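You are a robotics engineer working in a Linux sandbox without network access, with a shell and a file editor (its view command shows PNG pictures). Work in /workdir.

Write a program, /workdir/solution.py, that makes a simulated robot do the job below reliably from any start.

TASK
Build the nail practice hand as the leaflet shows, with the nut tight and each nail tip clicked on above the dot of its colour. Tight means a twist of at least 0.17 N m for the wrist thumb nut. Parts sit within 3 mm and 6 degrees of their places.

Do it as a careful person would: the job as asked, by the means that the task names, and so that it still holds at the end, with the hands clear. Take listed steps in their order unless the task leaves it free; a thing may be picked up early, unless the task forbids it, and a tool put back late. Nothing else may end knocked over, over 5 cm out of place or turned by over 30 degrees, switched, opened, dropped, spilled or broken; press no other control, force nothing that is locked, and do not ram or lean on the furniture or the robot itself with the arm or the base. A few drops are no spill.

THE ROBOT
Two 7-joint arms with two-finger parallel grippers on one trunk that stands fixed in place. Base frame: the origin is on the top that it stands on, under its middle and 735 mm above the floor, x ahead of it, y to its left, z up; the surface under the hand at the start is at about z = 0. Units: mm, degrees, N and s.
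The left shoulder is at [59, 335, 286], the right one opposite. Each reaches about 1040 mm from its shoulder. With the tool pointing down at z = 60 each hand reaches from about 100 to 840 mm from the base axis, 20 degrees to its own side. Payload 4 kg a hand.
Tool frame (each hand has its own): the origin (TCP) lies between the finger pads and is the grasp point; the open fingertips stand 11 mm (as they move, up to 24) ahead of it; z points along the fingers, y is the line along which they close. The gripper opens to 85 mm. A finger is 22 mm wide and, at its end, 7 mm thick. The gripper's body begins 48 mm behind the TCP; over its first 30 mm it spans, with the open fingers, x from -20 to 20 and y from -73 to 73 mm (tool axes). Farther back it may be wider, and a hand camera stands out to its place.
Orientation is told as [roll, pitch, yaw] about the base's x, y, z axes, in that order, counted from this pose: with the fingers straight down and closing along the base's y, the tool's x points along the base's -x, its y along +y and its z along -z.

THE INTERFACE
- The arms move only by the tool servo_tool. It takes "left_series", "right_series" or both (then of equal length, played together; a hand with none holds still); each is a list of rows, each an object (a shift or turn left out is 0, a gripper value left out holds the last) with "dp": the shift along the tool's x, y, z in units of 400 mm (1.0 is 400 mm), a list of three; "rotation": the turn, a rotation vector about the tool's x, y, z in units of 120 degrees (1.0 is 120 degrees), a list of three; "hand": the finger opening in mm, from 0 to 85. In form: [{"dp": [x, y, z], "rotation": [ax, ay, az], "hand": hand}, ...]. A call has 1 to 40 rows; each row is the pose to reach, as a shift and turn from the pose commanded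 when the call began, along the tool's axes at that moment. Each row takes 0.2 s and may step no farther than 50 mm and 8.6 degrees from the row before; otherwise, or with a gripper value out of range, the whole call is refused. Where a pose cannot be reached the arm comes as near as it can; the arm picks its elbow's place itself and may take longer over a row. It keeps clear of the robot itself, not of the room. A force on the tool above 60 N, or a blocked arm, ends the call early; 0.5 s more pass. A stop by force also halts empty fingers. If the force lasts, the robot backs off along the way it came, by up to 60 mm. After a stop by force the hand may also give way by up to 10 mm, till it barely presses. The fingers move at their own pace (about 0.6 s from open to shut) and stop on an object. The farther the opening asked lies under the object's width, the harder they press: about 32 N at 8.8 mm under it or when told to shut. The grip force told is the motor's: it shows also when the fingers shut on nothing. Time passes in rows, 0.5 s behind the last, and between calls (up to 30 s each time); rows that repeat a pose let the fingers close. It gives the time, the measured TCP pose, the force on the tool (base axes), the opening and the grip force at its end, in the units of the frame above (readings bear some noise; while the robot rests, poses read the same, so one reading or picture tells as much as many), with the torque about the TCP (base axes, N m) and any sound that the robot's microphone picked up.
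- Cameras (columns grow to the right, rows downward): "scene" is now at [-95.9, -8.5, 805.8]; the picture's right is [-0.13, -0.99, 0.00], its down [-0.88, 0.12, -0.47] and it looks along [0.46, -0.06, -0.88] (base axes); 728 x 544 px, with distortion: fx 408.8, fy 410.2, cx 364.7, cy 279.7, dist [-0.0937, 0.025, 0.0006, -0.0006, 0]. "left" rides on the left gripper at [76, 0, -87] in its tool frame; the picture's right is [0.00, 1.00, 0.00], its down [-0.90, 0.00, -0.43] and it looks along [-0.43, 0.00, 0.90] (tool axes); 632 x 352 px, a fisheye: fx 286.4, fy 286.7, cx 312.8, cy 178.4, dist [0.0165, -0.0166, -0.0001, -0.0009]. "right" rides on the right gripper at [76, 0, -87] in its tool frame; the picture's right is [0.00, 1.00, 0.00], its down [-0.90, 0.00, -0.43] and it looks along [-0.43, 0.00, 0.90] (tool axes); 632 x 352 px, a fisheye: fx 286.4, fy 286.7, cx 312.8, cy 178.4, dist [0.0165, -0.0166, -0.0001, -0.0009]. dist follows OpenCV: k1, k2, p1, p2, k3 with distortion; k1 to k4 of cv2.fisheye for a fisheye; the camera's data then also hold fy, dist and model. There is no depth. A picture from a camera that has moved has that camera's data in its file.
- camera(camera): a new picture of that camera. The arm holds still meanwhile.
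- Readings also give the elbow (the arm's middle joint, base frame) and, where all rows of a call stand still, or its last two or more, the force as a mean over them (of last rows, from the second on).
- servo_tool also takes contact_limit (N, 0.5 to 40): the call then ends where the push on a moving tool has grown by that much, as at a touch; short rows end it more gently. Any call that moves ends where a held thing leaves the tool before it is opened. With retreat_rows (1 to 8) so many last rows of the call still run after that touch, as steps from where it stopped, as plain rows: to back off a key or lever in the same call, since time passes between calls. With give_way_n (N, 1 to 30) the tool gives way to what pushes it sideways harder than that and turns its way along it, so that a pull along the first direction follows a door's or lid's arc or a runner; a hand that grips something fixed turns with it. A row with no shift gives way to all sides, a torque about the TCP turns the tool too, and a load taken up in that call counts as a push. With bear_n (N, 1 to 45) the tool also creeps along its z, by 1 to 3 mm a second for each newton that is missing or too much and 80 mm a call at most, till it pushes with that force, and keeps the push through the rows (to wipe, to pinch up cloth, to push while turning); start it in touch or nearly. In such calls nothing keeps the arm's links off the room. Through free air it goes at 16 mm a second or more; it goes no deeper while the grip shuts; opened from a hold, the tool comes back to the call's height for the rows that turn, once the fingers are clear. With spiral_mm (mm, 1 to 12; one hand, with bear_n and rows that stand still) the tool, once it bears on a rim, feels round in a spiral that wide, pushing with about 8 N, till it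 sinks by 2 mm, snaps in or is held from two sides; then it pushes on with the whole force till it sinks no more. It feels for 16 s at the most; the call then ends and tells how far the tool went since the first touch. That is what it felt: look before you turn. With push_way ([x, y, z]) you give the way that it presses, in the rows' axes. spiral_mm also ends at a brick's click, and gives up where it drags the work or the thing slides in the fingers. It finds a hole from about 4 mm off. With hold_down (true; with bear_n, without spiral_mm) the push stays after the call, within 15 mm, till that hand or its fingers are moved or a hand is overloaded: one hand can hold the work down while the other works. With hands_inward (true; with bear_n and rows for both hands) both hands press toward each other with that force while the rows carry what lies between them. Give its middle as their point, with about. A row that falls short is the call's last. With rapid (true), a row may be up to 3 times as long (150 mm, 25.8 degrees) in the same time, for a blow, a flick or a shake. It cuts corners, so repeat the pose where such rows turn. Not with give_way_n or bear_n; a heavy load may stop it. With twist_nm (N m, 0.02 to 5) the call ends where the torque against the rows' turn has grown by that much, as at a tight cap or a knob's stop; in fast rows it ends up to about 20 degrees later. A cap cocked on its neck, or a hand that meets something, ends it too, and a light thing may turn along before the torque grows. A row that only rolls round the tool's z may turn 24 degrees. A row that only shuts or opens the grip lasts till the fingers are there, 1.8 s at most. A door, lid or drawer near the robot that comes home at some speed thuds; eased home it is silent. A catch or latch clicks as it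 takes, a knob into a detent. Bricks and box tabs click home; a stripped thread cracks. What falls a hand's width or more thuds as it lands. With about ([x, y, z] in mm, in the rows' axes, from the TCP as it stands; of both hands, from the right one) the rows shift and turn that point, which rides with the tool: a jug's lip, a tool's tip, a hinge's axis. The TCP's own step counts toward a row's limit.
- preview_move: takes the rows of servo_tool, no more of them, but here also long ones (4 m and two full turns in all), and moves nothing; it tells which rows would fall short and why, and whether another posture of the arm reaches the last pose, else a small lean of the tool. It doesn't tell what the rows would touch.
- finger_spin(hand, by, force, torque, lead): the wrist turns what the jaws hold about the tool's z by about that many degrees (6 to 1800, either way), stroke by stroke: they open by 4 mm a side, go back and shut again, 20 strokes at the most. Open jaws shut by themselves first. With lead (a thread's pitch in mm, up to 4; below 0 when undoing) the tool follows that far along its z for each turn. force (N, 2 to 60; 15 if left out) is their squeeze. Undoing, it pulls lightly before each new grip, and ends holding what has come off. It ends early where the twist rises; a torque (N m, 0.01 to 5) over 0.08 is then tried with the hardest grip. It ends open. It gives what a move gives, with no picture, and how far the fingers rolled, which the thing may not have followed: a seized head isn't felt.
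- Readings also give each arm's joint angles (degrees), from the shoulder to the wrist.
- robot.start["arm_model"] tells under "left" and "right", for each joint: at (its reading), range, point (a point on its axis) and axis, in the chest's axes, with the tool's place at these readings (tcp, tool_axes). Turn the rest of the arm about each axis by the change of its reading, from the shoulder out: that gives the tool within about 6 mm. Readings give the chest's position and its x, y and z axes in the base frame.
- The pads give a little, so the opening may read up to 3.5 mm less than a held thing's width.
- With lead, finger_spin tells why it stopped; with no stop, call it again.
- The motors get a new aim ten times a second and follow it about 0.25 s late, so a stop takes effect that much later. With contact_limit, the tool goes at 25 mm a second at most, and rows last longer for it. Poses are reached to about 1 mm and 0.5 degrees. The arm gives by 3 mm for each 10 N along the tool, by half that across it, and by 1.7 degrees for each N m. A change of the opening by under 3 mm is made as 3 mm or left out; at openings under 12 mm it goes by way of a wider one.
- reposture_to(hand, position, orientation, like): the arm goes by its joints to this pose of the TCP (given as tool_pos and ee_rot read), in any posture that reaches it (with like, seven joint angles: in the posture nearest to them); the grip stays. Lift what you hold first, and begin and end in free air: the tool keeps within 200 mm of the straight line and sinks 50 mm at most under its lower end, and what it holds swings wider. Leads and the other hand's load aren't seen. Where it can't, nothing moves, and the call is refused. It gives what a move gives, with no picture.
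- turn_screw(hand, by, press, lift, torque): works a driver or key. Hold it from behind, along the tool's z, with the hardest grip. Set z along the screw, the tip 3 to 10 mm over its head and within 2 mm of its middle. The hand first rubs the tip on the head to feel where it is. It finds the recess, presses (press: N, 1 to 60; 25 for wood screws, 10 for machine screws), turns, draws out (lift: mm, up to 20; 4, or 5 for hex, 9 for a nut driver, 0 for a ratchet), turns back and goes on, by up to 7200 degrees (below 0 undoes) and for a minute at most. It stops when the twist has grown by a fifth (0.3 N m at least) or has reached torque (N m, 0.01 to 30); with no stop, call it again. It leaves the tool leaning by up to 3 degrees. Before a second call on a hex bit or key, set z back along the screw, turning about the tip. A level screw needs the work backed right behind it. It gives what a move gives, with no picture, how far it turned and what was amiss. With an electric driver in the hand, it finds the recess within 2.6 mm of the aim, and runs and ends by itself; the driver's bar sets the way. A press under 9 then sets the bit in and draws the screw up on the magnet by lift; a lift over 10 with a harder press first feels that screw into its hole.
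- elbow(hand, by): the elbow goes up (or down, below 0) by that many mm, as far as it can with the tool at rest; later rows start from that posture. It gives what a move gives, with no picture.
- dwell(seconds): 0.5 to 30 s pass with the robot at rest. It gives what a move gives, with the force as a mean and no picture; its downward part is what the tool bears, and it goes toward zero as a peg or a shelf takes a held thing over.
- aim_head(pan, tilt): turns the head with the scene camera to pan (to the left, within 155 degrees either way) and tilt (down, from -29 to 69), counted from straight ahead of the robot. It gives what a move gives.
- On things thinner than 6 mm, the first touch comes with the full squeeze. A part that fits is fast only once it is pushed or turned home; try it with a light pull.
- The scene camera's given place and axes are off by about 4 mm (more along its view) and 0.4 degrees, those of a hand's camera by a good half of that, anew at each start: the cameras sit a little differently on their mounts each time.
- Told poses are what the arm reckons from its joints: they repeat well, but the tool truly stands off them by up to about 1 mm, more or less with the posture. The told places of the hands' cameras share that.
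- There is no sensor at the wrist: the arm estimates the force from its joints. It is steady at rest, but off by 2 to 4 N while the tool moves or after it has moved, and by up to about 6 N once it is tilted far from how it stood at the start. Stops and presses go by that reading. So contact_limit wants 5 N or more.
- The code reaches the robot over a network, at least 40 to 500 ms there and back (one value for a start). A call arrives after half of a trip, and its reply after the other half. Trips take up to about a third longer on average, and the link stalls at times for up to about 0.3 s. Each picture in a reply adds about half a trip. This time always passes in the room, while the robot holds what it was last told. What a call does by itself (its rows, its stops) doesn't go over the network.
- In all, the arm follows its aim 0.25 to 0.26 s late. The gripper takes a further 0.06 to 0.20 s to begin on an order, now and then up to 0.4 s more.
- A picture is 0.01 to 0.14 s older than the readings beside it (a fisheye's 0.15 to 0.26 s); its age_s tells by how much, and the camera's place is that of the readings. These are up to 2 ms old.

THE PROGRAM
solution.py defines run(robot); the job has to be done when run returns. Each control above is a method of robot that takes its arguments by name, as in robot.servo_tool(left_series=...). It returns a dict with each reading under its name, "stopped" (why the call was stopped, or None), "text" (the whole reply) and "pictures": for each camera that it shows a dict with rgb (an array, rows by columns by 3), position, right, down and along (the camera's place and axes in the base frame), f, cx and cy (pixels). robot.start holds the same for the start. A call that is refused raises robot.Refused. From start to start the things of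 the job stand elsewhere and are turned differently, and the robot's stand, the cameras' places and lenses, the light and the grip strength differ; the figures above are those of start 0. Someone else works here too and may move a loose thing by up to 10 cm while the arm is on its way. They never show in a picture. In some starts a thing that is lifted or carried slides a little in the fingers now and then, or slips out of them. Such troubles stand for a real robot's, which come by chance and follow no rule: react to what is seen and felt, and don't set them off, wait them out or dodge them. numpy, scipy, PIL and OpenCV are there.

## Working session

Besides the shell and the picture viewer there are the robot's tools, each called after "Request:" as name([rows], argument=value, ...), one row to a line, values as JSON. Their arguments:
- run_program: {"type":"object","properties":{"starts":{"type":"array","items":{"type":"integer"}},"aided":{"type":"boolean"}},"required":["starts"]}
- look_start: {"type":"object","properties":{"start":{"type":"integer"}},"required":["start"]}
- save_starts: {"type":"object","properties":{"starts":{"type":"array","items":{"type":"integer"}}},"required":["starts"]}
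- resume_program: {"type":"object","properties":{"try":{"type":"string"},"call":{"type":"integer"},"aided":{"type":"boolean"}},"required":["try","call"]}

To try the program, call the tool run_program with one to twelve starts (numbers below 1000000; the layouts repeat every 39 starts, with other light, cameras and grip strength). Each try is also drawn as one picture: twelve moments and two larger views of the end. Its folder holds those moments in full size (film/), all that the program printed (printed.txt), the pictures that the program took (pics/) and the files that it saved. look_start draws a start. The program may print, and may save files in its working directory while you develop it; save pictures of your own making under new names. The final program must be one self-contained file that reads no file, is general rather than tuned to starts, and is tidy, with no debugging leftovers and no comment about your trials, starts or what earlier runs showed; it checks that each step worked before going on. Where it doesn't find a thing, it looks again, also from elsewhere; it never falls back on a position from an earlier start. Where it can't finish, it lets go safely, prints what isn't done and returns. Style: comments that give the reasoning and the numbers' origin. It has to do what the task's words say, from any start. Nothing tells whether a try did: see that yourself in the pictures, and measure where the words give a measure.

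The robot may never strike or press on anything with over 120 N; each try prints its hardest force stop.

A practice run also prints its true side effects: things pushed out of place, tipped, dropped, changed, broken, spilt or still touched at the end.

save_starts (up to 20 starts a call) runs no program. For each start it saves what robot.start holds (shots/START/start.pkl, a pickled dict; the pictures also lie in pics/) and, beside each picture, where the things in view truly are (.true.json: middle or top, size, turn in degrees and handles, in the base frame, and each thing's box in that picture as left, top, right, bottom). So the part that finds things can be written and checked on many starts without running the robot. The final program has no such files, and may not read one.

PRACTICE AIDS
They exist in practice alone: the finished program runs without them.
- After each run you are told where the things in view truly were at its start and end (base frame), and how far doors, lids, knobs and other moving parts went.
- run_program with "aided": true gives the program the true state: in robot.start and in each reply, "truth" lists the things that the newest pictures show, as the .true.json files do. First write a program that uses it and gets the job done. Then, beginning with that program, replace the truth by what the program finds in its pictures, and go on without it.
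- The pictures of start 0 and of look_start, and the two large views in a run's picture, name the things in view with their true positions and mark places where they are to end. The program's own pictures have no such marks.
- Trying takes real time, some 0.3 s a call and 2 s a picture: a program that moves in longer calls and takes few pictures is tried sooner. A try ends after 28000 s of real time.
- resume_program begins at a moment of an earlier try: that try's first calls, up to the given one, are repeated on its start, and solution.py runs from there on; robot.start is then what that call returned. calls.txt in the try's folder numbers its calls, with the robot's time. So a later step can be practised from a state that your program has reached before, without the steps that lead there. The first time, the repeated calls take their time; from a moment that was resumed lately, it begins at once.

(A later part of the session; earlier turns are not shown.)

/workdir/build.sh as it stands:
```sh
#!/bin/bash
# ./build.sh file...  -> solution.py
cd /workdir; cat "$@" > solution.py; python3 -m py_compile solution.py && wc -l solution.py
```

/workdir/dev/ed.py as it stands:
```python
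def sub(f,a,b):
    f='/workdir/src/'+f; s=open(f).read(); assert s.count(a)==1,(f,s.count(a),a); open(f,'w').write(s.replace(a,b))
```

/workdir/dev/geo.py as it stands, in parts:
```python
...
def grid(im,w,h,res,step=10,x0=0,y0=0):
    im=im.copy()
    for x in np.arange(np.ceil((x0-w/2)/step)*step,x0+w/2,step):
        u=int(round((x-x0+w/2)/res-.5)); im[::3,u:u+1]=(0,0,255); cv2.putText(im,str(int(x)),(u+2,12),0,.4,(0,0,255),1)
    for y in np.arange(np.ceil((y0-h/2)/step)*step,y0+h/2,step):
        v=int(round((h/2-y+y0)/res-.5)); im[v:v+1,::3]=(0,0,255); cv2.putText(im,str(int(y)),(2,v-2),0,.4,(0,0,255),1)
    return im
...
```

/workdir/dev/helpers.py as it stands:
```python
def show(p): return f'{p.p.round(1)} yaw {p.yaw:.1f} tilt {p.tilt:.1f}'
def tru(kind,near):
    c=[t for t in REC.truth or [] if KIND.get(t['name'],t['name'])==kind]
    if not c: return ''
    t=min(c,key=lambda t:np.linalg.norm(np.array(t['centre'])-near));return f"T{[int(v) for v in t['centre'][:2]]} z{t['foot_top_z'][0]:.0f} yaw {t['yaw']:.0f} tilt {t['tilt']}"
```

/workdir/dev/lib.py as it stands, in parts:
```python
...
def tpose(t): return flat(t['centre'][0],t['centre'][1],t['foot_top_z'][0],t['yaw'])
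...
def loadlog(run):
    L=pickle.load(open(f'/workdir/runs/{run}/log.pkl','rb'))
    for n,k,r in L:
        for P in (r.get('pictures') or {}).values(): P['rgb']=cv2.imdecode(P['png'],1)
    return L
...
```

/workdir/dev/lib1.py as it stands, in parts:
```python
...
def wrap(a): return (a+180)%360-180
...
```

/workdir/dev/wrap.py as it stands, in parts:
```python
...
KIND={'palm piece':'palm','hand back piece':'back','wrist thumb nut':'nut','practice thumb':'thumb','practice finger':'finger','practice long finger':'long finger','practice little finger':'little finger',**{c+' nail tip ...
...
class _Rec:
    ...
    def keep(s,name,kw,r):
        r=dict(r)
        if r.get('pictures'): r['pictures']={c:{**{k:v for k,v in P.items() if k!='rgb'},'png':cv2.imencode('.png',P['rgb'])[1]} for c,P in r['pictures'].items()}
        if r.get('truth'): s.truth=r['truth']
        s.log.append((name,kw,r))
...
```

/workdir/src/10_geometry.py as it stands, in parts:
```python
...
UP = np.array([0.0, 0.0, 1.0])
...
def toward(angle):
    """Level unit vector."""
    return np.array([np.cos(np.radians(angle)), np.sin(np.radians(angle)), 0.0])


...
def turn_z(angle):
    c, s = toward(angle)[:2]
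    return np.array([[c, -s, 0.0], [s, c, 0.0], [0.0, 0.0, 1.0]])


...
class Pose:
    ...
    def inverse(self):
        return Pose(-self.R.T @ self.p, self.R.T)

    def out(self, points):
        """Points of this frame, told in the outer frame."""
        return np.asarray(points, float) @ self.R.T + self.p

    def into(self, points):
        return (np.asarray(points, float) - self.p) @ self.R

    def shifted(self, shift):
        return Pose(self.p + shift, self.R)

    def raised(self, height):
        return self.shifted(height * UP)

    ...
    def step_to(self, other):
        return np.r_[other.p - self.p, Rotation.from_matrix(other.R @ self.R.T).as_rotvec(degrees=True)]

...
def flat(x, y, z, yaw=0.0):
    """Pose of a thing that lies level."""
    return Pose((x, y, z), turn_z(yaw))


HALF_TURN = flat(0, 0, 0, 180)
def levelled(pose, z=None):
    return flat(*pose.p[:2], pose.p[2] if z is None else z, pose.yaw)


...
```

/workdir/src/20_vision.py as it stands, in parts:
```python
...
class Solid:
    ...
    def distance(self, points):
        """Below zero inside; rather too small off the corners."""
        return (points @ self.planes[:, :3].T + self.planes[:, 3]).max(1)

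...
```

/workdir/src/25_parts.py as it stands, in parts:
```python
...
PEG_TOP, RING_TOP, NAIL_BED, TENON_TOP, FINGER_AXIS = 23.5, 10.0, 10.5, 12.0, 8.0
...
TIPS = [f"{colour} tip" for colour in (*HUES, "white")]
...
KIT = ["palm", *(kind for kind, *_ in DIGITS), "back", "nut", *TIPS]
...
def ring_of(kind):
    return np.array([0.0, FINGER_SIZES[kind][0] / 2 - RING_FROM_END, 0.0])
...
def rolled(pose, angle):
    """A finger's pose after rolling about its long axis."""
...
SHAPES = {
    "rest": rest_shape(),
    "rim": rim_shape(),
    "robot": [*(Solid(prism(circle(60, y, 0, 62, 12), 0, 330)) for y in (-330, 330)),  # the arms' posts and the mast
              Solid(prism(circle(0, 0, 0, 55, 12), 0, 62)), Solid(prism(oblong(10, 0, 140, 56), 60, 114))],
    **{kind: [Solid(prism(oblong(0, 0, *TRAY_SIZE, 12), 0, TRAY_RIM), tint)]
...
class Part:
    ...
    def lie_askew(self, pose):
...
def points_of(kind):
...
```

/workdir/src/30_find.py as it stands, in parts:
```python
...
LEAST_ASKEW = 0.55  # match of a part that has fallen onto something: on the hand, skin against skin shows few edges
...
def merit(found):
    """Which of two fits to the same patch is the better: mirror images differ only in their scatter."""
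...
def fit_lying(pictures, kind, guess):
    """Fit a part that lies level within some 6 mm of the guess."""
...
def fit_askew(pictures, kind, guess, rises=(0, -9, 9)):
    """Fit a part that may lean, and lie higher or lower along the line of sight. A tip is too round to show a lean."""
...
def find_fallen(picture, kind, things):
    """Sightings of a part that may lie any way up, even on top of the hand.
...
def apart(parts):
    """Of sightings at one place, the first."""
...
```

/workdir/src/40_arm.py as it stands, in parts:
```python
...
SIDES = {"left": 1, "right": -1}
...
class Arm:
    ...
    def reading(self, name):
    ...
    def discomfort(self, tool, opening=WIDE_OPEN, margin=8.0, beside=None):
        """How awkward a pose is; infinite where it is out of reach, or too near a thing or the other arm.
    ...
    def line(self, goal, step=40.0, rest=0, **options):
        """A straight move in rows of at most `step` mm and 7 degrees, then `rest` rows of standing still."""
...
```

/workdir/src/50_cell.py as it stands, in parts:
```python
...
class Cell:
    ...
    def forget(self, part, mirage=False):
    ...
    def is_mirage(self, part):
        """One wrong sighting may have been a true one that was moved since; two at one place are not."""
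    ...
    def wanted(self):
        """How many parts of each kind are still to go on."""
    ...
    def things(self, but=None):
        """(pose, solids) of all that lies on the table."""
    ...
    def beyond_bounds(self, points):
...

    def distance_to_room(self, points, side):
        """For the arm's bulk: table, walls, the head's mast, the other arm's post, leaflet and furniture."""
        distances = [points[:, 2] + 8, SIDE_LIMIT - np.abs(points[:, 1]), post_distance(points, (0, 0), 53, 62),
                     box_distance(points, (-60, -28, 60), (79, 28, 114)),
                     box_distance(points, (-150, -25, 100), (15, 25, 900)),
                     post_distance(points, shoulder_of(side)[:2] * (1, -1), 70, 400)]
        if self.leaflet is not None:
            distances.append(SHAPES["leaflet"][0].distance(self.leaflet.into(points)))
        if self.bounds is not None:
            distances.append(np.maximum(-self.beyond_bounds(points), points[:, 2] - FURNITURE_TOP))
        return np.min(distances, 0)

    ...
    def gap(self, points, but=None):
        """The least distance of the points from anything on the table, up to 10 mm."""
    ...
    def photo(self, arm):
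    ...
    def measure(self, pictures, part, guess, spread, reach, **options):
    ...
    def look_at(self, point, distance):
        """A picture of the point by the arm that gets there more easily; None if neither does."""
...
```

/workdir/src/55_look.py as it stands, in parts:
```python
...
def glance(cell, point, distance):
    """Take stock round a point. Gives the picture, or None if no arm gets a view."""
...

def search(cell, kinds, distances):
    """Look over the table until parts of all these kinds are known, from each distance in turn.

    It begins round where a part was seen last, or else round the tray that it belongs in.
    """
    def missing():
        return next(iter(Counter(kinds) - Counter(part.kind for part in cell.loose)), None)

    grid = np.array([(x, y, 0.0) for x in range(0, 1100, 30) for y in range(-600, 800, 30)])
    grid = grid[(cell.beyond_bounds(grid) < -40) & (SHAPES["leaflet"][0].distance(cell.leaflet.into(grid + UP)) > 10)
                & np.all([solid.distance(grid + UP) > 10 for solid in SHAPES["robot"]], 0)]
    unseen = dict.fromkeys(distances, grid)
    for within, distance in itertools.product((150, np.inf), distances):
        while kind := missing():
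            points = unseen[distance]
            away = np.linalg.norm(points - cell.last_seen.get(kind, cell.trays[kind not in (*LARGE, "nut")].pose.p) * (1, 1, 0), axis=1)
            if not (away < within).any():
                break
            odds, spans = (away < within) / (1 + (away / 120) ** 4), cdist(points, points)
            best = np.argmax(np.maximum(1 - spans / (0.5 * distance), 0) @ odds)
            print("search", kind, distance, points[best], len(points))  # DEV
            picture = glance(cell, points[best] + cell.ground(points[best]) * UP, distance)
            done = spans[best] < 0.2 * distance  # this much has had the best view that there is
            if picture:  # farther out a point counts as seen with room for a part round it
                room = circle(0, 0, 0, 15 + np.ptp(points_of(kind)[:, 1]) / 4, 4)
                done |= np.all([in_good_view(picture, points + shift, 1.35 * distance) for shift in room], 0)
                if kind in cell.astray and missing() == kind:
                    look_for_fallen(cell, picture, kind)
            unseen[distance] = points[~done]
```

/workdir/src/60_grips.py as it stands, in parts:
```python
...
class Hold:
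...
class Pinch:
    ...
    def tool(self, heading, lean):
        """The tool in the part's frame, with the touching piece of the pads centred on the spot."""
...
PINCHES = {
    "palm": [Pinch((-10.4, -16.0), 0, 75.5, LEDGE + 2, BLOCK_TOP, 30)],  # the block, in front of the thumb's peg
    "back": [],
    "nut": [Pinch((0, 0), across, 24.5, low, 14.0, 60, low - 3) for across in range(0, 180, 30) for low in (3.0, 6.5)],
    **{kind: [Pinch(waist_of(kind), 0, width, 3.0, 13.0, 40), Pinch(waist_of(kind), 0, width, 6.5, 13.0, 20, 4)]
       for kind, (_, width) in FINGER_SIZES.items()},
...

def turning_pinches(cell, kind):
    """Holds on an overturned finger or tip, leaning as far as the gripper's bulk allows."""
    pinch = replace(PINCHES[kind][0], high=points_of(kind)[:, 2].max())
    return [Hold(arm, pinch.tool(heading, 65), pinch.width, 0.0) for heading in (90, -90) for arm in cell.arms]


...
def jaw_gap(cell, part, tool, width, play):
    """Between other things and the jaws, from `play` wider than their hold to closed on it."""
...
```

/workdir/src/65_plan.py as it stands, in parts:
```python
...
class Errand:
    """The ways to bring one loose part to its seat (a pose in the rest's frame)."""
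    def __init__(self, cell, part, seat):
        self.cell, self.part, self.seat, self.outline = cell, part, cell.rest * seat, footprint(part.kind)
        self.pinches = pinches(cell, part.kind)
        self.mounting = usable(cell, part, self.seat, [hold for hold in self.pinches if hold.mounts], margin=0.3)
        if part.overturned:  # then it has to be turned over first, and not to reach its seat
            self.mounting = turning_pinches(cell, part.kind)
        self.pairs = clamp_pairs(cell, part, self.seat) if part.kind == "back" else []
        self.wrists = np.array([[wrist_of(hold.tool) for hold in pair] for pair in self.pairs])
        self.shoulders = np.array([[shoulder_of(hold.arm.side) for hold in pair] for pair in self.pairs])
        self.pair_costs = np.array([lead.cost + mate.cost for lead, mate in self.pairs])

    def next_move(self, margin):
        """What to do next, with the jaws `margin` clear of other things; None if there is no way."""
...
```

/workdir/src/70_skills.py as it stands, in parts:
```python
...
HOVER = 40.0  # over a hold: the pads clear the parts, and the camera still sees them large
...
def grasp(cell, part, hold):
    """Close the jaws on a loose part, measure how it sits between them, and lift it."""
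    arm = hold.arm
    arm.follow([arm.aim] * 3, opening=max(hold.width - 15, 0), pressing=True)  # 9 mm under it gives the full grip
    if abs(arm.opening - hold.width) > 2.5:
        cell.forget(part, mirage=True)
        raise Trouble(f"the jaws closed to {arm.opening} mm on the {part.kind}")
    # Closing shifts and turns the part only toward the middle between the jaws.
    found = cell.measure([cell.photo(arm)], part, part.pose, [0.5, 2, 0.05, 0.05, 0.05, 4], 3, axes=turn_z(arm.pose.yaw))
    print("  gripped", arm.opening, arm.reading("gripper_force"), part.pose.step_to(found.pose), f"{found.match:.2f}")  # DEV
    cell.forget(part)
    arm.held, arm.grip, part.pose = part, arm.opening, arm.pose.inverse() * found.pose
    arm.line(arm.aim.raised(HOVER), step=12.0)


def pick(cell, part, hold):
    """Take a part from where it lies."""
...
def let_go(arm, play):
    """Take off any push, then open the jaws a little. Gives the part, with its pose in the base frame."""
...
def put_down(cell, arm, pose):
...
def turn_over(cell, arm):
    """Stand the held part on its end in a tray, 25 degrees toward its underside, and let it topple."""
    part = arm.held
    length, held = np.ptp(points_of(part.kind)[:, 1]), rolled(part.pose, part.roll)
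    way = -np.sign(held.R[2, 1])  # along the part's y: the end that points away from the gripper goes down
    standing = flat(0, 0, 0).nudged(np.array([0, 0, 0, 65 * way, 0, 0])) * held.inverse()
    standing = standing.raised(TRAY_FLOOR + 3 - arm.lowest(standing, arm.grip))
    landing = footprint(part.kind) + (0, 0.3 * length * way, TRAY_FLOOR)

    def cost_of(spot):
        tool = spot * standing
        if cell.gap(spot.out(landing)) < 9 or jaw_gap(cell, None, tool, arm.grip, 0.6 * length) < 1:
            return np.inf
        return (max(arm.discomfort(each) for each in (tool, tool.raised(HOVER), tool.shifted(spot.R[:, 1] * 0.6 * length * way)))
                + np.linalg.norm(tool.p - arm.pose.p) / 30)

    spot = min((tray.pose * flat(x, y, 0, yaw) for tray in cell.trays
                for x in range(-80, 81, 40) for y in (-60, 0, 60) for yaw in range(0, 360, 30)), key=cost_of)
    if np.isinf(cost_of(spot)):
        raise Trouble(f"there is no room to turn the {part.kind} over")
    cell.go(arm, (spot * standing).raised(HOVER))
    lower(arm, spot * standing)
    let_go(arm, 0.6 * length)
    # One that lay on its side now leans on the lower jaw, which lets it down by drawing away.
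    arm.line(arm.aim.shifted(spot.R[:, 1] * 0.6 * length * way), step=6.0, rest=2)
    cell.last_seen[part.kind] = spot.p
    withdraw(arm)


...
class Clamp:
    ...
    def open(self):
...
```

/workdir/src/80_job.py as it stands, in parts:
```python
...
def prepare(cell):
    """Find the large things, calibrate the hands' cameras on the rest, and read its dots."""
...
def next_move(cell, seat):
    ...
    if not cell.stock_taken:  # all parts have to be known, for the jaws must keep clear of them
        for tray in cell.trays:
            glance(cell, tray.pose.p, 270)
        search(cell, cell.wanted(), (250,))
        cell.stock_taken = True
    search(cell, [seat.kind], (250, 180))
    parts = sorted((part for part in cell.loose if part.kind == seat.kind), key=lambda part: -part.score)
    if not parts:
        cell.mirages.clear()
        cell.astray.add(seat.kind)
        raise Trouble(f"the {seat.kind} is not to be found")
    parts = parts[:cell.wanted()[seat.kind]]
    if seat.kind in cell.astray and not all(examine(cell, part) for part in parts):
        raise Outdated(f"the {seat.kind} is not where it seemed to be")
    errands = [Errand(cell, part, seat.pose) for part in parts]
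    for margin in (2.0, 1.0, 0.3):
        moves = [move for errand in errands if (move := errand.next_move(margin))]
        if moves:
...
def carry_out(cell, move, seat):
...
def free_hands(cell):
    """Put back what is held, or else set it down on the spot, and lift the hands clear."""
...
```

View /workdir/runs/029_start7/film.png

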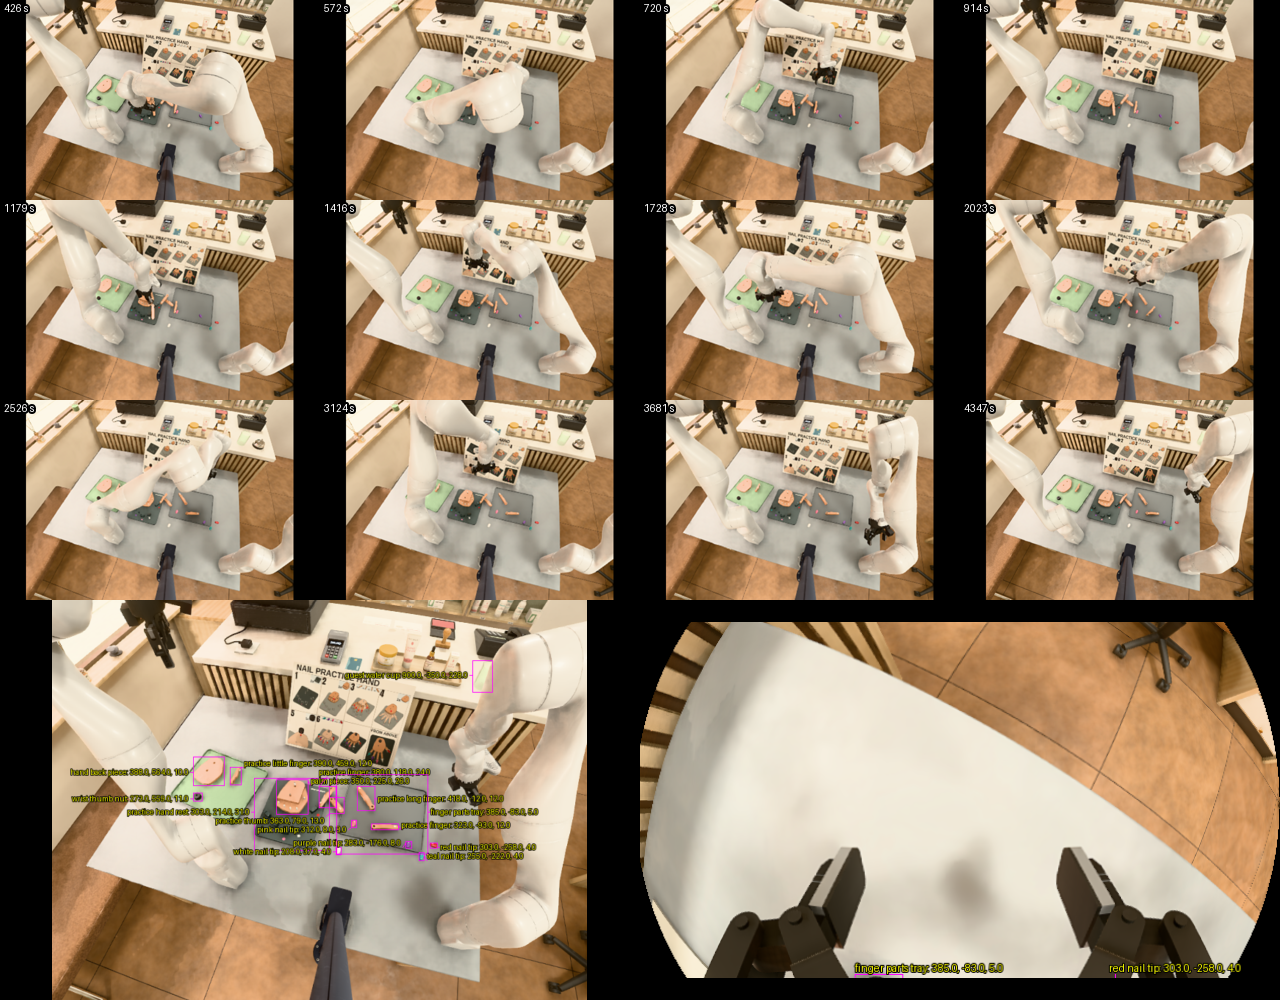

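```bash
cd /workdir; sed -n 205,250p runs/029_start7/printed.txt | grep -v "^  stock\|^  tray\|^survey\|^elbow\|^  ->" | cut -c1-125; cat src/55_look.py | sed -n '/^def examine/,/^def search/p' | head -5
```

```text
  gripped 15.7 28.7 [-1.   2.1 -0.  -0.  -0.   1.6] 0.17
  [549] servo_tool stopped in row 4 (left hand): the force on the tool changed by as much as was asked; the commanded pose no
search little finger 250 [330. -60.   0.] 741
  fallen? little finger [328.2 -68.5  52.5] yaw -153.4 tilt 88.6 0.80
  examined little finger [328.5 -73.5  15.1] yaw -153.8 tilt 94.3 0.74 0.30 level 0.36 -0.19 T[390, 459] z1 yaw 1 tilt 90
  examined little finger [330.6 -77.6  15.1] yaw -153.4 tilt 96.1 0.66 0.18 level 0.36 -0.18 T[390, 459] z1 yaw 1 tilt 90
-- carry little finger [('right', [-63.0, 2.0])] [339.1 -85.4   4. ] yaw -120.0 tilt 0.0 569
  askew little finger [ 0.  -1.6  2.6  0.5 -1.2 -0. ] 0.68 1.00 T[390, 459] z1 yaw 1 tilt 90
  at grip [ 0.1  0.   0.2  0.1 -0.2  0.1] [1.9 2.3 0. ]
  gripped 16.0 29.1 [ 0.3  0.3  0.  -0.  -0.  -1.2] 0.23
  [589] servo_tool stopped in row 5 (right hand): the force on the tool changed by as much as was asked; the commanded pose n
  examined little finger [342.4 -79.   15.9] yaw -118.5 tilt 94.4 0.64 0.16 level 0.31 -0.26 T[390, 459] z1 yaw 1 tilt 90
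-- turn little finger [('right', [151.0, 63.0])] None 598
REPOSTURE right [ 450.3 -554.9  430.4] [ -10.9   20.7   32.2   60.5  169.  -101.6  -80.7]
  askew little finger [-0.8  1.9  0.6  1.9 -1.3 -0.3] 0.67 0.55 T[390, 459] z1 yaw 1 tilt 90
  at grip [ 0.1  0.1 -0.2 -0.2 -0.1 -0.1] [3.1 0.9 0.6]
  gripped 15.7 28.8 [ 1.3  2.1 -0.   0.  -0.   2.7] 0.18
  [624] servo_tool stopped in row 5 (right hand): the force on the tool changed by as much as was asked; the commanded pose n
search little finger 250 [330. -90.   0.] 741
  fallen? little finger [ 320.7 -116.6   27.1] yaw -123.6 tilt 93.3 0.80
  examined little finger [ 321.3 -119.2   16.3] yaw -123.9 tilt 94.0 0.71 0.24 level 0.35 -0.21 T[390, 459] z1 yaw 1 tilt 90
  examined little finger [ 321.3 -119.1   14.8] yaw -123.9 tilt 91.9 0.68 0.20 level 0.34 -0.24 T[390, 459] z1 yaw 1 tilt 90
-- turn little finger [('right', [146.0, 63.0])] None 644
  askew little finger [-0.8  2.3  1.3  1.3 -0.3 -0.1] 0.63 0.55 T[390, 459] z1 yaw 1 tilt 90
  at grip [-0.1  0.5  0.3  0.2 -0.1  0.2] [4.1 2.4 0.1]
  gripped 16.0 28.6 [ 1.4  1.7 -0.  -0.   0.  -1. ] 0.14
  [662] servo_tool stopped in row 4 (right hand): the force on the tool changed by as much as was asked; the commanded pose n
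search little finger 250 [ 330. -120.    0.] 740
  fallen? little finger [369.2 119.1  16.7] yaw -107.5 tilt 63.0 0.62
  examined little finger [371.3 116.4  17.7] yaw -107.1 tilt 38.3 0.47 -0.08 level 0.34 -0.26 T[390, 459] z1 yaw 1 tilt 90
  fallen? little finger [375.7  91.6  39.3] yaw -101.1 tilt 54.2 0.59
  examined little finger [383.9 110.3  19.7] yaw -107.7 tilt 53.1 0.59 0.12 level 0.31 -0.25 T[390, 459] z1 yaw 1 tilt 90
search little finger 250 [390. 150.   0.] 662
  fallen? little finger [372.7  97.   66.3] yaw -51.3 tilt 113.7 0.61
def examine(cell, part, pictures=()):
    """Find out from two sides how a part lies that may have fallen. Gives whether it is there at all."""
    kind, guesses = part.kind, [part.pose]
    places = [part.pose.p + side * 35 * toward(part.pose.yaw) for side in (1, -1)]
    pictures = [*pictures, *filter(None, (cell.look_at(place, 190) for place in places))]
```

```bash
cd /workdir/dev; cat > _a.py <<'E'
from ed import sub
s=open('/workdir/src/55_look.py').read()
a=s.index('def examine(');b=s.index('def search(')
s=s[:a]+'''def how_it_lies(pictures, part, kinds):
    """(kind, fit) of a part that may have fallen. A finger may lie on any side, and be another of these kinds."""
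    def best(guesses):
        fits = [(kind, fit_askew(pictures, kind, guess, range(-27, 28, 9))) for kind, guess in guesses]
        return max(fits, key=lambda pair: merit(pair[1]) - (pair[1].seen < 0.7))

    if part.kind not in FINGER_SIZES:
        return best([(part.kind, part.pose)])
    pose = best((part.kind, rolled(pose, roll)) for pose in (part.pose, part.pose * HALF_TURN)
                for roll in (0, 90, 180, 270))[1].pose
    return best((kind, pose * flat(*end * (ring_of(part.kind) - ring_of(kind))))
                for kind in FINGER_SIZES if kind in kinds for end in (1, -1)[:1 + (kind != part.kind)])


def examine(cell, part, pictures=()):
    """Find out from two sides how a part lies that may have fallen. Gives whether it is what it was taken for."""
    places = [part.pose.p + side * 35 * toward(part.pose.yaw) for side in (1, -1)]
    pictures = [*pictures, *filter(None, (cell.look_at(place, 190) for place in places))]
    if not pictures:
        return True
    kind, found = how_it_lies(pictures, part, cell.wanted())
    ground = cell.ground(found.pose.p)
    level = fit_lying(pictures, kind, levelled(found.pose, ground))
    print("  examined", kind, show(found.pose), f"{found.match:.2f} {found.seen:.2f} {merit(found):.2f} level {level.match:.2f} {merit(level):.2f}", tru(kind, found.pose.p))  # DEV
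    if found.match < LEAST_ASKEW or found.seen < 0.7:
        cell.forget(part, mirage=True)
        return False
    expected, part.kind, part.score = part.kind, kind, found.match
    # Two views tell a tilt to 2 degrees and a height to 2 mm; a tip on its dome looks 4 mm higher than it lies.
    off_ground = found.pose.tilt > 3.5 or found.pose.p[2] - ground > (7 if kind in TIPS else 3)
    if off_ground and merit(found) > merit(level) + 0.03:
        part.lie_askew(found.pose)
    else:
        part.pose, part.askew, part.roll = levelled(level.pose, ground), False, part.roll * (kind in TIPS)
    return kind == expected


def look_for_fallen(cell, picture, kind):
    for part in find_fallen(picture, kind, cell.things())[:2]:
        print("  fallen?", kind, show(part.pose), f"{part.score:.2f}")  # DEV
        if cell.is_open(part.pose.p[None], 30)[0] and not cell.is_mirage(part):  # the leaflet's foot is a pale bar, too
            part.lie_askew(part.pose)
            cell.loose.append(part)
            found = examine(cell, part, [picture])
            cell.loose = apart(cell.loose)  # from close by it may have turned out to be a known one
            if found:
                return


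'''+s[b:]
s=s.replace('''    grid = grid[(cell.beyond_bounds(grid) < -40) & (SHAPES["leaflet"][0].distance(cell.leaflet.into(grid + UP)) > 10)
                & np.all([solid.distance(grid + UP) > 10 for solid in SHAPES["robot"]], 0)]
    unseen = dict.fromkeys(distances, grid)''','''    unseen = dict.fromkeys(distances, grid[cell.is_open(grid, 10)])''')
open('/workdir/src/55_look.py','w').write(s)
sub('50_cell.py','''    def distance_to_room(''','''    def is_open(self, points, margin):
        """For each point, whether it lies over open table."""
        points = points * (1, 1, 0) + UP
        distances = [solid.distance(points) for solid in SHAPES["robot"]]
        distances.append(SHAPES["leaflet"][0].distance(self.leaflet.into(points)))
        return (np.min(distances, 0) > margin) & (self.beyond_bounds(points) < -40)

    def distance_to_room(''')
sub('80_job.py','''        cell.mirages.clear()
''','''        cell.mirages, cell.loose = [], [part for part in cell.loose if not part.askew]
''')
sub('60_grips.py','''def turning_pinches(cell, kind):
    """Holds on an overturned finger or tip, leaning as far as the gripper's bulk allows."""
    pinch = replace(PINCHES[kind][0], high=points_of(kind)[:, 2].max())
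    return [Hold(arm, pinch.tool(heading, 65), pinch.width, 0.0) for heading in (90, -90) for arm in cell.arms]''',
'''def turning_pinches(cell, part):
    """Holds on an overturned finger or tip, leaning as far as the gripper's bulk allows."""
    pinch, ways = replace(PINCHES[part.kind][0], high=points_of(part.kind)[:, 2].max()), [(90, 65), (-90, 65)]
    if abs(part.roll) < 135:  # on its side it is taken by the very end, so that it can fall clear of the lower jaw
        spot = 3 * -np.sign(part.roll), FINGER_SIZES[part.kind][0] / 2
        pinch, ways = replace(pinch, spot=spot, width=RING_TOP), [(-90, 45), (-90, 65)]
    return [Hold(arm, pinch.tool(*way), pinch.width, 0.0) for way in ways for arm in cell.arms]''')
sub('65_plan.py','turning_pinches(cell, part.kind)','turning_pinches(cell, part)')
sub('70_skills.py','''    # Closing shifts and turns the part only toward the middle between the jaws.
    found = cell.measure([cell.photo(arm)], part, part.pose, [0.5, 2, 0.05, 0.05, 0.05, 4], 3, axes=turn_z(arm.pose.yaw))
    print("  gripped", arm.opening, arm.reading("gripper_force"), part.pose.step_to(found.pose), f"{found.match:.2f}")  # DEV
    cell.forget(part)
    arm.held, arm.grip, part.pose = part, arm.opening, arm.pose.inverse() * found.pose
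''','''    if not part.overturned:  # closing shifts and turns the part only toward the middle between the jaws
        found = cell.measure([cell.photo(arm)], part, part.pose, [0.5, 2, 0.05, 0.05, 0.05, 4], 3, axes=turn_z(arm.pose.yaw))
        print("  gripped", arm.opening, arm.reading("gripper_force"), part.pose.step_to(found.pose), f"{found.match:.2f}")  # DEV
        part.pose = found.pose
    cell.forget(part)
    arm.held, arm.grip, part.pose = part, arm.opening, arm.pose.inverse() * part.pose
''')
sub('70_skills.py','''        if cell.gap(spot.out(landing)) < 9 or jaw_gap(cell, None, tool, arm.grip, 0.6 * length) < 1:
            return np.inf
        return (max(arm.discomfort(each) for each in (tool, tool.raised(HOVER), tool.shifted(spot.R[:, 1] * 0.6 * length * way)))
                + np.linalg.norm(tool.p - arm.pose.p) / 30)
''','''        if cell.gap(spot.out(landing)) < 9 or jaw_gap(cell, None, tool, arm.grip, length) < 1:
            return np.inf
        return max(arm.discomfort(tool), arm.discomfort(tool.raised(HOVER))) + np.linalg.norm(tool.p - arm.pose.p) / 30
''')
sub('70_skills.py','''    let_go(arm, 0.6 * length)
    # One that lay on its side now leans on the lower jaw, which lets it down by drawing away.
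    arm.line(arm.aim.shifted(spot.R[:, 1] * 0.6 * length * way), step=6.0, rest=2)
''','''    let_go(arm, length)
''')
E
python3 _a.py; cat > turns.py <<'E'


# ---- dev experiment: tip fingers over on purpose, then turn them upright again ----
def _truth(kind, near):
    c=[t for t in REC.truth or [] if KIND.get(t['name'])==kind]
    return min(c,key=lambda t:np.linalg.norm(np.array(t['centre'])[:2]-near[:2])) if c else None
def run(robot):
    cell = Cell(robot); prepare(cell)
    for tray in cell.trays: glance(cell, tray.pose.p, 270)
    search(cell, KIT, (250,)); cell.stock_taken=True
    rng=np.random.default_rng(int(abs(robot.start['left_tool_pos'][0])*10))
    for kind in rng.permutation(list(FINGER_SIZES)).tolist()*3:
        seat=next(s for s in cell.seats if s.kind==kind)
        if len(REC.log)>520: break
        try:
            part=next(p for p in cell.loose if p.kind==kind); part.askew=False
            part.roll=float(rng.choice([90,-90,90,-90,180])); want=part.roll
            E=Errand(cell,part,seat.pose)
            E.mounting=[replace(h,width=18.4) for h in E.mounting] if want!=180 else E.mounting
            for _ in range(2):
                move=E.next_move(1.0)
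                if move is None: break
                r,part.roll=part.roll,0;pick(cell,part,move.holds[0]);part.roll=r
                if move.how=='carry': put_down(cell,move.holds[0].arm,move.goal)
                else: turn_over(cell,move.holds[0].arm);break
            if move is None or move.how!='turn': part.roll=0;continue
            for n in range(4):
                place=cell.last_seen[kind];cell.look_at(place,230);t=_truth(kind,place)
                print('RESULT','knock %d'%want if n==0 else 'turn',kind,len(REC.log),t['centre'],t['tilt'],'moved',round(np.linalg.norm(t['centre'][:2]-place[:2])))
                if t['tilt']<2 and t['foot_top_z'][0]<6: cell.loose.append(Part(kind,tpose(t)));break
                part=Part(kind,flat(*t['centre'][:2],t['centre'][2]-8,t['yaw']+(90 if 60<t['tilt']<120 else 0)));cell.loose.append(part)
                for _ in range(3):
                    examine(cell,part);move=Errand(cell,part,seat.pose).next_move(1.0)
                    if move.how=='mount': break
                    try: carry_out(cell,move,seat)
                    except Outdated as e: print('OUTDATED',e);continue
                    if move.how=='turn': break
        except (Trouble,StopIteration,AttributeError,TypeError) as e:
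            print('TROUBLE',repr(e))
            try: free_hands(cell)
            except Trouble: pass
E
cd ..; python3 - <<'E'
import re
s=open('/workdir/dev/wrap.py').read()
s=s.replace("cv2.imencode('.png',P['rgb'])[1]","cv2.imencode('.jpg',P['rgb'],[cv2.IMWRITE_JPEG_QUALITY,98,cv2.IMWRITE_JPEG_SAMPLING_FACTOR,cv2.IMWRITE_JPEG_SAMPLING_FACTOR_444])[1]")
open('/workdir/dev/wrap.py','w').write(s)
E
./build.sh src/[0-8]*.py dev/helpers.py dev/turns.py dev/wrap.py; python3 dev/undef.py; cd dev; python3 - <<'E'
from lib import *
p=Pinch((0,40),0,10,3,16.5,40)
for w in [(-90,45),(-90,65)]:
    t=p.tool(*w);print(t.R[:,2].round(2),t.out((0,0,24)).round(1))
print(rolled(flat(0,0,0),90).out((0,0,5)))
E
```

```text
2727 solution.py
undefined set()
unused set() set()
[-0.   -0.71 -0.71] [-0.  32.2 10.8]
[-0.   -0.91 -0.42] [-0.  28.1 13. ]
[-3.  0.  8.]
```

Request:
run_program(starts=[7,3], aided=true)

```text
start 7: the program ran to its end; ended at 1013 s after 496 calls; force stops 0; side effects: none; picture: runs/030_start7/film.png
truly, at the start (base frame, mm): practice hand rest middle [303.0, 214.0, 31.0], turned -91.0 degrees; palm piece middle [365.0, 436.0, 16.0], turned -100.0 degrees; practice thumb middle [402.0, -134.0, 12.0], turned -90.0 degrees; practice finger middle [411.0, 13.0, 12.0], turned -90.0 degrees; practice long finger middle [473.0, -95.0, 12.0], turned -4.0 degrees; practice finger middle [411.0, -183.0, 12.0], turned -90.0 degrees; practice little finger middle [426.0, -64.0, 12.0], turned 174.0 degrees; hand back piece middle [388.0, 564.0, 10.0], turned -100.0 degrees; red nail tip middle [303.0, -258.0, 4.0], turned 177.0 degrees; white nail tip middle [208.0, 37.0, 4.0], turned -106.0 degrees; pink nail tip middle [315.0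, 13.0, 8.0], turned -90.0 degrees; purple nail tip middle [321.0, -149.0, 8.0], turned -54.0 degrees; teal nail tip middle [255.0, -222.0, 4.0], turned -100.0 degrees; wrist thumb nut middle [273.0, 559.0, 11.0], turned -126.0 degrees; finger parts tray middle [385.0, -85.0, 5.0], turned -90.0 degrees; practice hand leaflet middle [645.0, 123.0, 133.0], turned -91.0 degrees
truly, at the end (base frame, mm): practice hand rest middle [303.0, 214.0, 31.0], turned -91.0 degrees; palm piece middle [365.0, 436.0, 16.0], turned -100.0 degrees; practice thumb middle [392.0, -132.0, 12.0], turned -114.0 degrees; practice finger middle [332.0, -26.0, 12.0], turned -68.0 degrees; practice long finger middle [358.0, -81.0, 12.0], turned -22.0 degrees; practice finger middle [354.0, -179.0, 12.0], turned -88.0 degrees; practice little finger middle [447.0, -48.0, 12.0], turned -147.0 degrees; hand back piece middle [388.0, 564.0, 10.0], turned -100.0 degrees; red nail tip middle [303.0, -258.0, 4.0], turned 177.0 degrees; white nail tip middle [208.0, 37.0, 4.0], turned -106.0 degrees; pink nail tip middle [315.0, 13.0, 8.0], turned -90.0 degrees; purple nail tip middle [320.0, -149.0, 8.0], turned -54.0 degrees; teal nail tip middle [255.0, -222.0, 4.0], turned -100.0 degrees; wrist thumb nut middle [273.0, 559.0, 11.0], turned -126.0 degrees; finger parts tray middle [385.0, -85.0, 5.0], turned -90.0 degrees; practice hand leaflet middle [647.0, 122.0, 133.0], turned -90.0 degrees
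truly, parts that move: card reader enter key slides from 0 (shut) to 2 (open) mm: -0 at the start, -0 to -0 on the way, -0 at the end
]
  located finger [ 360.5 -179.2    4.9] yaw -90.6 tilt 0.0 0.95 0.81 0.31 T[361, -180] z4 yaw -91 tilt 0
  at grip [ 0.6  0.2 -0.2  0.1  0.1 -0.1] [ 1.4  2.6 -1.4]
TROUBLE Trouble('the jaws closed to 3.6 mm on the finger')
TROUBLE StopIteration()
elbow right [101.   77.2  74.2  88.2 -28.5  66.2 -89. ]
  -> [  78.6   55.9   22.7   87.1   23.6   64.  -132.6]
  stock [('red tip', [302.0, -258.0], 0.97), ('teal tip', [253.0, -222.0], 0.85)] dropped []
  located long finger [363.  -83.6   4.9] yaw -12.6 tilt 0.0 0.89 0.38 0.39 T[363, -83] z4 yaw -13 tilt 0
TROUBLE Trouble("the jaws don't get down beside the long finger")
elbow right [ -10.5   69.2 -104.4   90.4   27.6   69.9   57.8]
  -> [  8.7  29.3 -30.2  90.9 -37.9  77.3 116.7]
  stock [('pink tip', [315.0, 12.0], 0.9)] dropped []
  located little finger [448.7 -54.7   4.8] yaw -149.3 tilt 0.0 0.94 0.86 0.34 T[449, -55] z4 yaw -150 tilt 0
  at grip [ 0.   0.1  0.   0.  -0.1  0.3] [ 3.7  2.6 -0.7]
TROUBLE Trouble('the jaws closed to 2.5 mm on the little finger')
  stock [('finger', [411.0, 14.0], 0.95), ('long finger', [363.0, -83.0], 0.94), ('little finger', [447.0, -47.0], 0.94), ('purple tip', [321.0, -149.0], 0.93), ('finger', [354.0, -178.0], 0.92), ('thumb', [398.0, -138.0], 0.92), ('pink tip', [315.0, 13.0], 0.91), ('white tip', [207.0, 38.0], 0.74)] dropped []
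  located finger [411.3  13.9   4.9] yaw -90.2 tilt 0.0 0.95 1.00 0.31 T[412, 13] z4 yaw -90 tilt 0
  at grip [-0.1  0.6 -0.2 -0.1  0.1  0.1] [-2.1 -0.1  0.2]
  gripped 17.6 28.7 [ 0.7  0.3  0.  -0.   0.   0.2] 0.95
elbow left [ -5.1  86.  -83.4  91.3  42.5  67.5  76. ]
  -> [ 19.7  53.6 -18.5  92.4 -28.2  61.1 135.8]
  stock [('red tip', [303.0, -261.0], 0.97), ('purple tip', [321.0, -150.0], 0.95), ('finger', [355.0, -179.0], 0.94), ('white tip', [207.0, 37.0], 0.82), ('teal tip', [253.0, -225.0], 0.8)] dropped []
  located finger [338.5 -25.2   6. ] yaw -59.9 tilt 0.0 0.94 0.81 0.32 T[339, -25] z4 yaw -60 tilt 0
  at grip [ 0.2 -0.2 -0.1 -0.2 -0.1 -0. ] [-3.   1.1 -2.3]
TROUBLE Trouble('the jaws closed to 2.5 mm on the finger')
  stock [('red tip', [304.0, -258.0], 0.96), ('pink tip', [314.0, 13.0], 0.9), ('finger', [331.0, -26.0], 0.9), ('teal tip', [255.0, -223.0], 0.81)] dropped []
  located thumb [ 397.2 -137.1    4.8] yaw -119.8 tilt 0.0 0.94 0.90 0.33 T[398, -137] z4 yaw -120 tilt 0
  at grip [-0.2  0.3  0.5  0.1  0.1  0.1] [ 2.8  2.3 -1. ]
TROUBLE Trouble('the jaws closed to 2.8 mm on the thumb')
calls 497 real 1315 cpu 192 t 1013.2

start 3: the program ran to its end; ended at 646 s after 329 calls; force stops 0; side effects: none; picture: runs/030_start3/film.png
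truly, at the start (base frame, mm): practice hand rest middle [554.0, 59.0, 31.0], turned 4.0 degrees; palm piece middle [775.0, -86.0, 16.0], turned -178.0 degrees; practice thumb middle [216.0, -52.0, 12.0], turned 180.0 degrees; practice finger middle [371.0, -39.0, 12.0], turned 150.0 degrees; practice long finger middle [265.0, -68.0, 12.0], turned 180.0 degrees; practice finger middle [167.0, -61.0, 12.0], turned -180.0 degrees; practice little finger middle [314.0, -54.0, 12.0], turned 180.0 degrees; hand back piece middle [905.0, -82.0, 10.0], turned -178.0 degrees; red nail tip middle [292.0, 55.0, 8.0], turned 175.0 degrees; white nail tip middle [186.0, 54.0, 8.0], turned -131.0 degrees; pink nail tip middle [363.0, 35.0, 8.0], turned -180.0 degrees; purple nail tip middle [239.0, 34.0, 8.0], turned 102.0 degrees; teal nail tip middle [91.0, 37.0, 4.0], turned 22.0 degrees; wrist thumb nut middle [731.0, 165.0, 7.0], turned -97.0 degrees; practice hand leaflet middle [500.0, -307.0, 133.0], turned -177.0 degrees; finger parts tray middle [265.0, -35.0, 5.0], turned 180.0 degrees
truly, at the end (base frame, mm): practice hand rest middle [554.0, 59.0, 31.0], turned 4.0 degrees; palm piece middle [775.0, -86.0, 16.0], turned -178.0 degrees; practice thumb middle [230.0, -25.0, 12.0], turned -63.0 degrees; practice finger middle [376.0, -25.0, 12.0], turned 153.0 degrees; practice long finger middle [228.0, -113.0, 12.0], turned -91.0 degrees; practice finger middle [198.0, -63.0, 13.0], turned -28.0 degrees; practice little finger middle [331.0, -41.0, 12.0], turned 155.0 degrees; hand back piece middle [905.0, -82.0, 10.0], turned -178.0 degrees; red nail tip middle [292.0, 55.0, 8.0], turned 175.0 degrees; white nail tip middle [186.0, 54.0, 8.0], turned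 -131.0 degrees; pink nail tip middle [363.0, 35.0, 8.0], turned -180.0 degrees; purple nail tip middle [239.0, 34.0, 8.0], turned 102.0 degrees; teal nail tip middle [91.0, 37.0, 4.0], turned 22.0 degrees; wrist thumb nut middle [731.0, 165.0, 7.0], turned -97.0 degrees; finger parts tray middle [265.0, -35.0, 5.0], turned -180.0 degrees; practice hand leaflet middle [500.0, -307.0, 133.0], turned -177.0 degrees
truly, parts that move: card reader enter key slides from 0 (shut) to 2 (open) mm: -0 at the start, -0 to -0 on the way, -0 at the end
.0], 0.97), ('pink tip', [363.0, 35.0], 0.91), ('white tip', [185.0, 54.0], 0.88)] dropped []
  located little finger [325.1 -50.4   5.5] yaw 150.0 tilt 0.0 0.91 0.90 0.35 T[325, -51] z4 yaw 150 tilt 0
  at grip [-0.   0.8 -0.2 -0.  -0.2 -0. ] [0.7 1.2 0.6]
TROUBLE Trouble('the jaws closed to 4.1 mm on the little finger')
  stock [('white tip', [184.0, 54.0], 0.84)] dropped []
  located finger [375.3 -31.9   5.2] yaw 153.2 tilt 0.0 0.92 0.85 0.38 T[375, -32] z4 yaw 153 tilt 0
  at grip [ 0.2 -0.4  0.3 -0.2  0.3  0.2] [-1.9  1.2  0. ]
TROUBLE Trouble('the jaws closed to 4.1 mm on the finger')
elbow left [ 25.6  59.4 -69.6 103.9  62.2  65.7 120.4]
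  -> [ 46.8  39.4 -26.5 104.8  25.1  41.8 150.8]
  stock [('red tip', [293.0, 55.0], 0.98), ('thumb', [220.0, -22.0], 0.94), ('finger', [167.0, -61.0], 0.94), ('pink tip', [363.0, 35.0], 0.91)] dropped []
  located thumb [220.4 -21.6   5.5] yaw 32.1 tilt 0.0 0.92 1.00 0.38 T[220, -21] z4 yaw 32 tilt 0
  at grip [-0.3  0.3  0.3 -0.  -0.1 -0.1] [-1.7  1.2 -0.4]
  gripped 21.8 44.0 [-0.3 -0.1  0.  -0.  -0.   0. ] 0.95
  [284] servo_tool stopped in row 5 (left hand): the force on the tool changed by as much as was asked; the commanded pose now lies on the row's line, as far along as the tool got
  stock [('teal tip', [90.0, 37.0], 0.96)] dropped []
  located thumb [234.6 -20.8   5.2] yaw -59.7 tilt 0.0 0.88 0.93 0.41 T[235, -20] z4 yaw -60 tilt 0
  at grip [-0.1 -0.1 -0.1 -0.3  0.1 -0. ] [-1.2  0.9 -0.9]
TROUBLE Trouble('the jaws closed to 4.1 mm on the thumb')
TROUBLE StopIteration()
TROUBLE StopIteration()
  stock [('finger', [167.0, -61.0], 0.97), ('thumb', [230.0, -27.0], 0.96), ('little finger', [332.0, -42.0], 0.94), ('pink tip', [364.0, 34.0], 0.91), ('finger', [377.0, -26.0], 0.88)] dropped []
  located finger [167.1 -61.3   4.8] yaw 179.9 tilt 0.0 0.95 1.00 0.32 T[167, -61] z4 yaw -180 tilt 0
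  at grip [ 0.3 -0.  -0.5  0.2 -0.   0. ] [-1.2  1.5 -0.8]
  gripped 17.7 43.9 [-0.   0.3  0.   0.   0.  -0. ] 0.93
  [315] servo_tool stopped in row 3 (left hand): the force on the tool changed by as much as was asked; the commanded pose now lies on the row's line, as far along as the tool got
  stock [('teal tip', [90.0, 38.0], 0.9), ('white tip', [186.0, 55.0], 0.82)] dropped ['thumb']
  located finger [214.8 -54.8   3.8] yaw -112.3 tilt 0.0 0.12 0.78 0.56 T[198, -63] z3 yaw -28 tilt 90
TROUBLE Outdated('the finger is not where it was')
TROUBLE StopIteration()
TROUBLE StopIteration()
calls 330 real 770 cpu 116 t 646.0
```

```bash
cd /workdir; grep -h "RESULT\|TROUBLE\|REPOS\|STRAY\|NO ROUTE\|^survey\|heard" runs/030_start7/printed.txt | cut -c1-130; echo; grep -h "RESULT\|examined\|^--" runs/030_start3/printed.txt | cut -c1-140; cd dev; cat > _b.py <<'E'
from t_find import *
L=loadlog('030_start7');last=None
for i,(n,k,r) in enumerate(L):
    for t in r.get('truth') or []:
        if t['name'].endswith('leaflet'):
            v=(t['centre'],t['yaw'])
            if v!=last: print(i,v)
            last=v
    for s in SIDES:
        if s+'_contact_force' in r and np.linalg.norm(r[s+'_contact_force'])>9: print('  F',i,s,r[s+'_contact_force'],r[s+'_tool_pos'],r[s+'_ee_rot'])
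E
python3 _b.py | head -30
```

```text
survey 0.93 {'rest': ('[301.9 217.5   0. ] yaw -90.9 tilt 0.0', np.float64(0.99)), 'green tray': ('[344.4 512.5  -0. ] yaw 80.2 ti
TROUBLE Trouble('the jaws closed to 2.8 mm on the long finger')
TROUBLE Trouble("the jaws don't get down beside the little finger")
TROUBLE Trouble('the jaws closed to 3.9 mm on the finger')
TROUBLE Trouble('the jaws closed to 3.6 mm on the thumb')
RESULT knock -90 long finger 233 [375.0, -72.0, 13.0] 90 moved 15
RESULT turn long finger 266 [313.0, -70.0, 13.0] 90 moved 27
REPOSTURE right [ 449.4 -554.8  430.5] [ -21.5   19.4   14.2   60.4  175.1 -100.6  -85.9]
RESULT turn long finger 302 [379.0, -117.0, 24.0] 15 moved 9
RESULT turn long finger 336 [363.0, -83.0, 12.0] 0 moved 40
RESULT knock 90 little finger 370 [456.0, -45.0, 12.0] 175 moved 42
RESULT turn little finger 403 [449.0, -55.0, 12.0] 0 moved 12
TROUBLE Trouble('the jaws closed to 3.6 mm on the finger')
TROUBLE StopIteration()
TROUBLE Trouble("the jaws don't get down beside the long finger")
TROUBLE Trouble('the jaws closed to 2.5 mm on the little finger')
TROUBLE Trouble('the jaws closed to 2.5 mm on the finger')
TROUBLE Trouble('the jaws closed to 2.8 mm on the thumb')

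RESULT knock 180 thumb 147 [219.0, -15.0, 12.0] 175 moved 21
  examined thumb [218.2 -15.8  19.9] yaw -33.3 tilt 176.2 0.95 1.00 0.65 level 0.61 0.08 T[219, -15] z0 yaw 147 tilt 175
-- turn thumb [('right', [-123.0, 61.0])] None 155
RESULT turn thumb 182 [220.0, -21.0, 12.0] 0 moved 15
0 ([645.0, 123.0, 133.0], -91.0)
341 ([647.0, 122.0, 133.0], -90.0)
```

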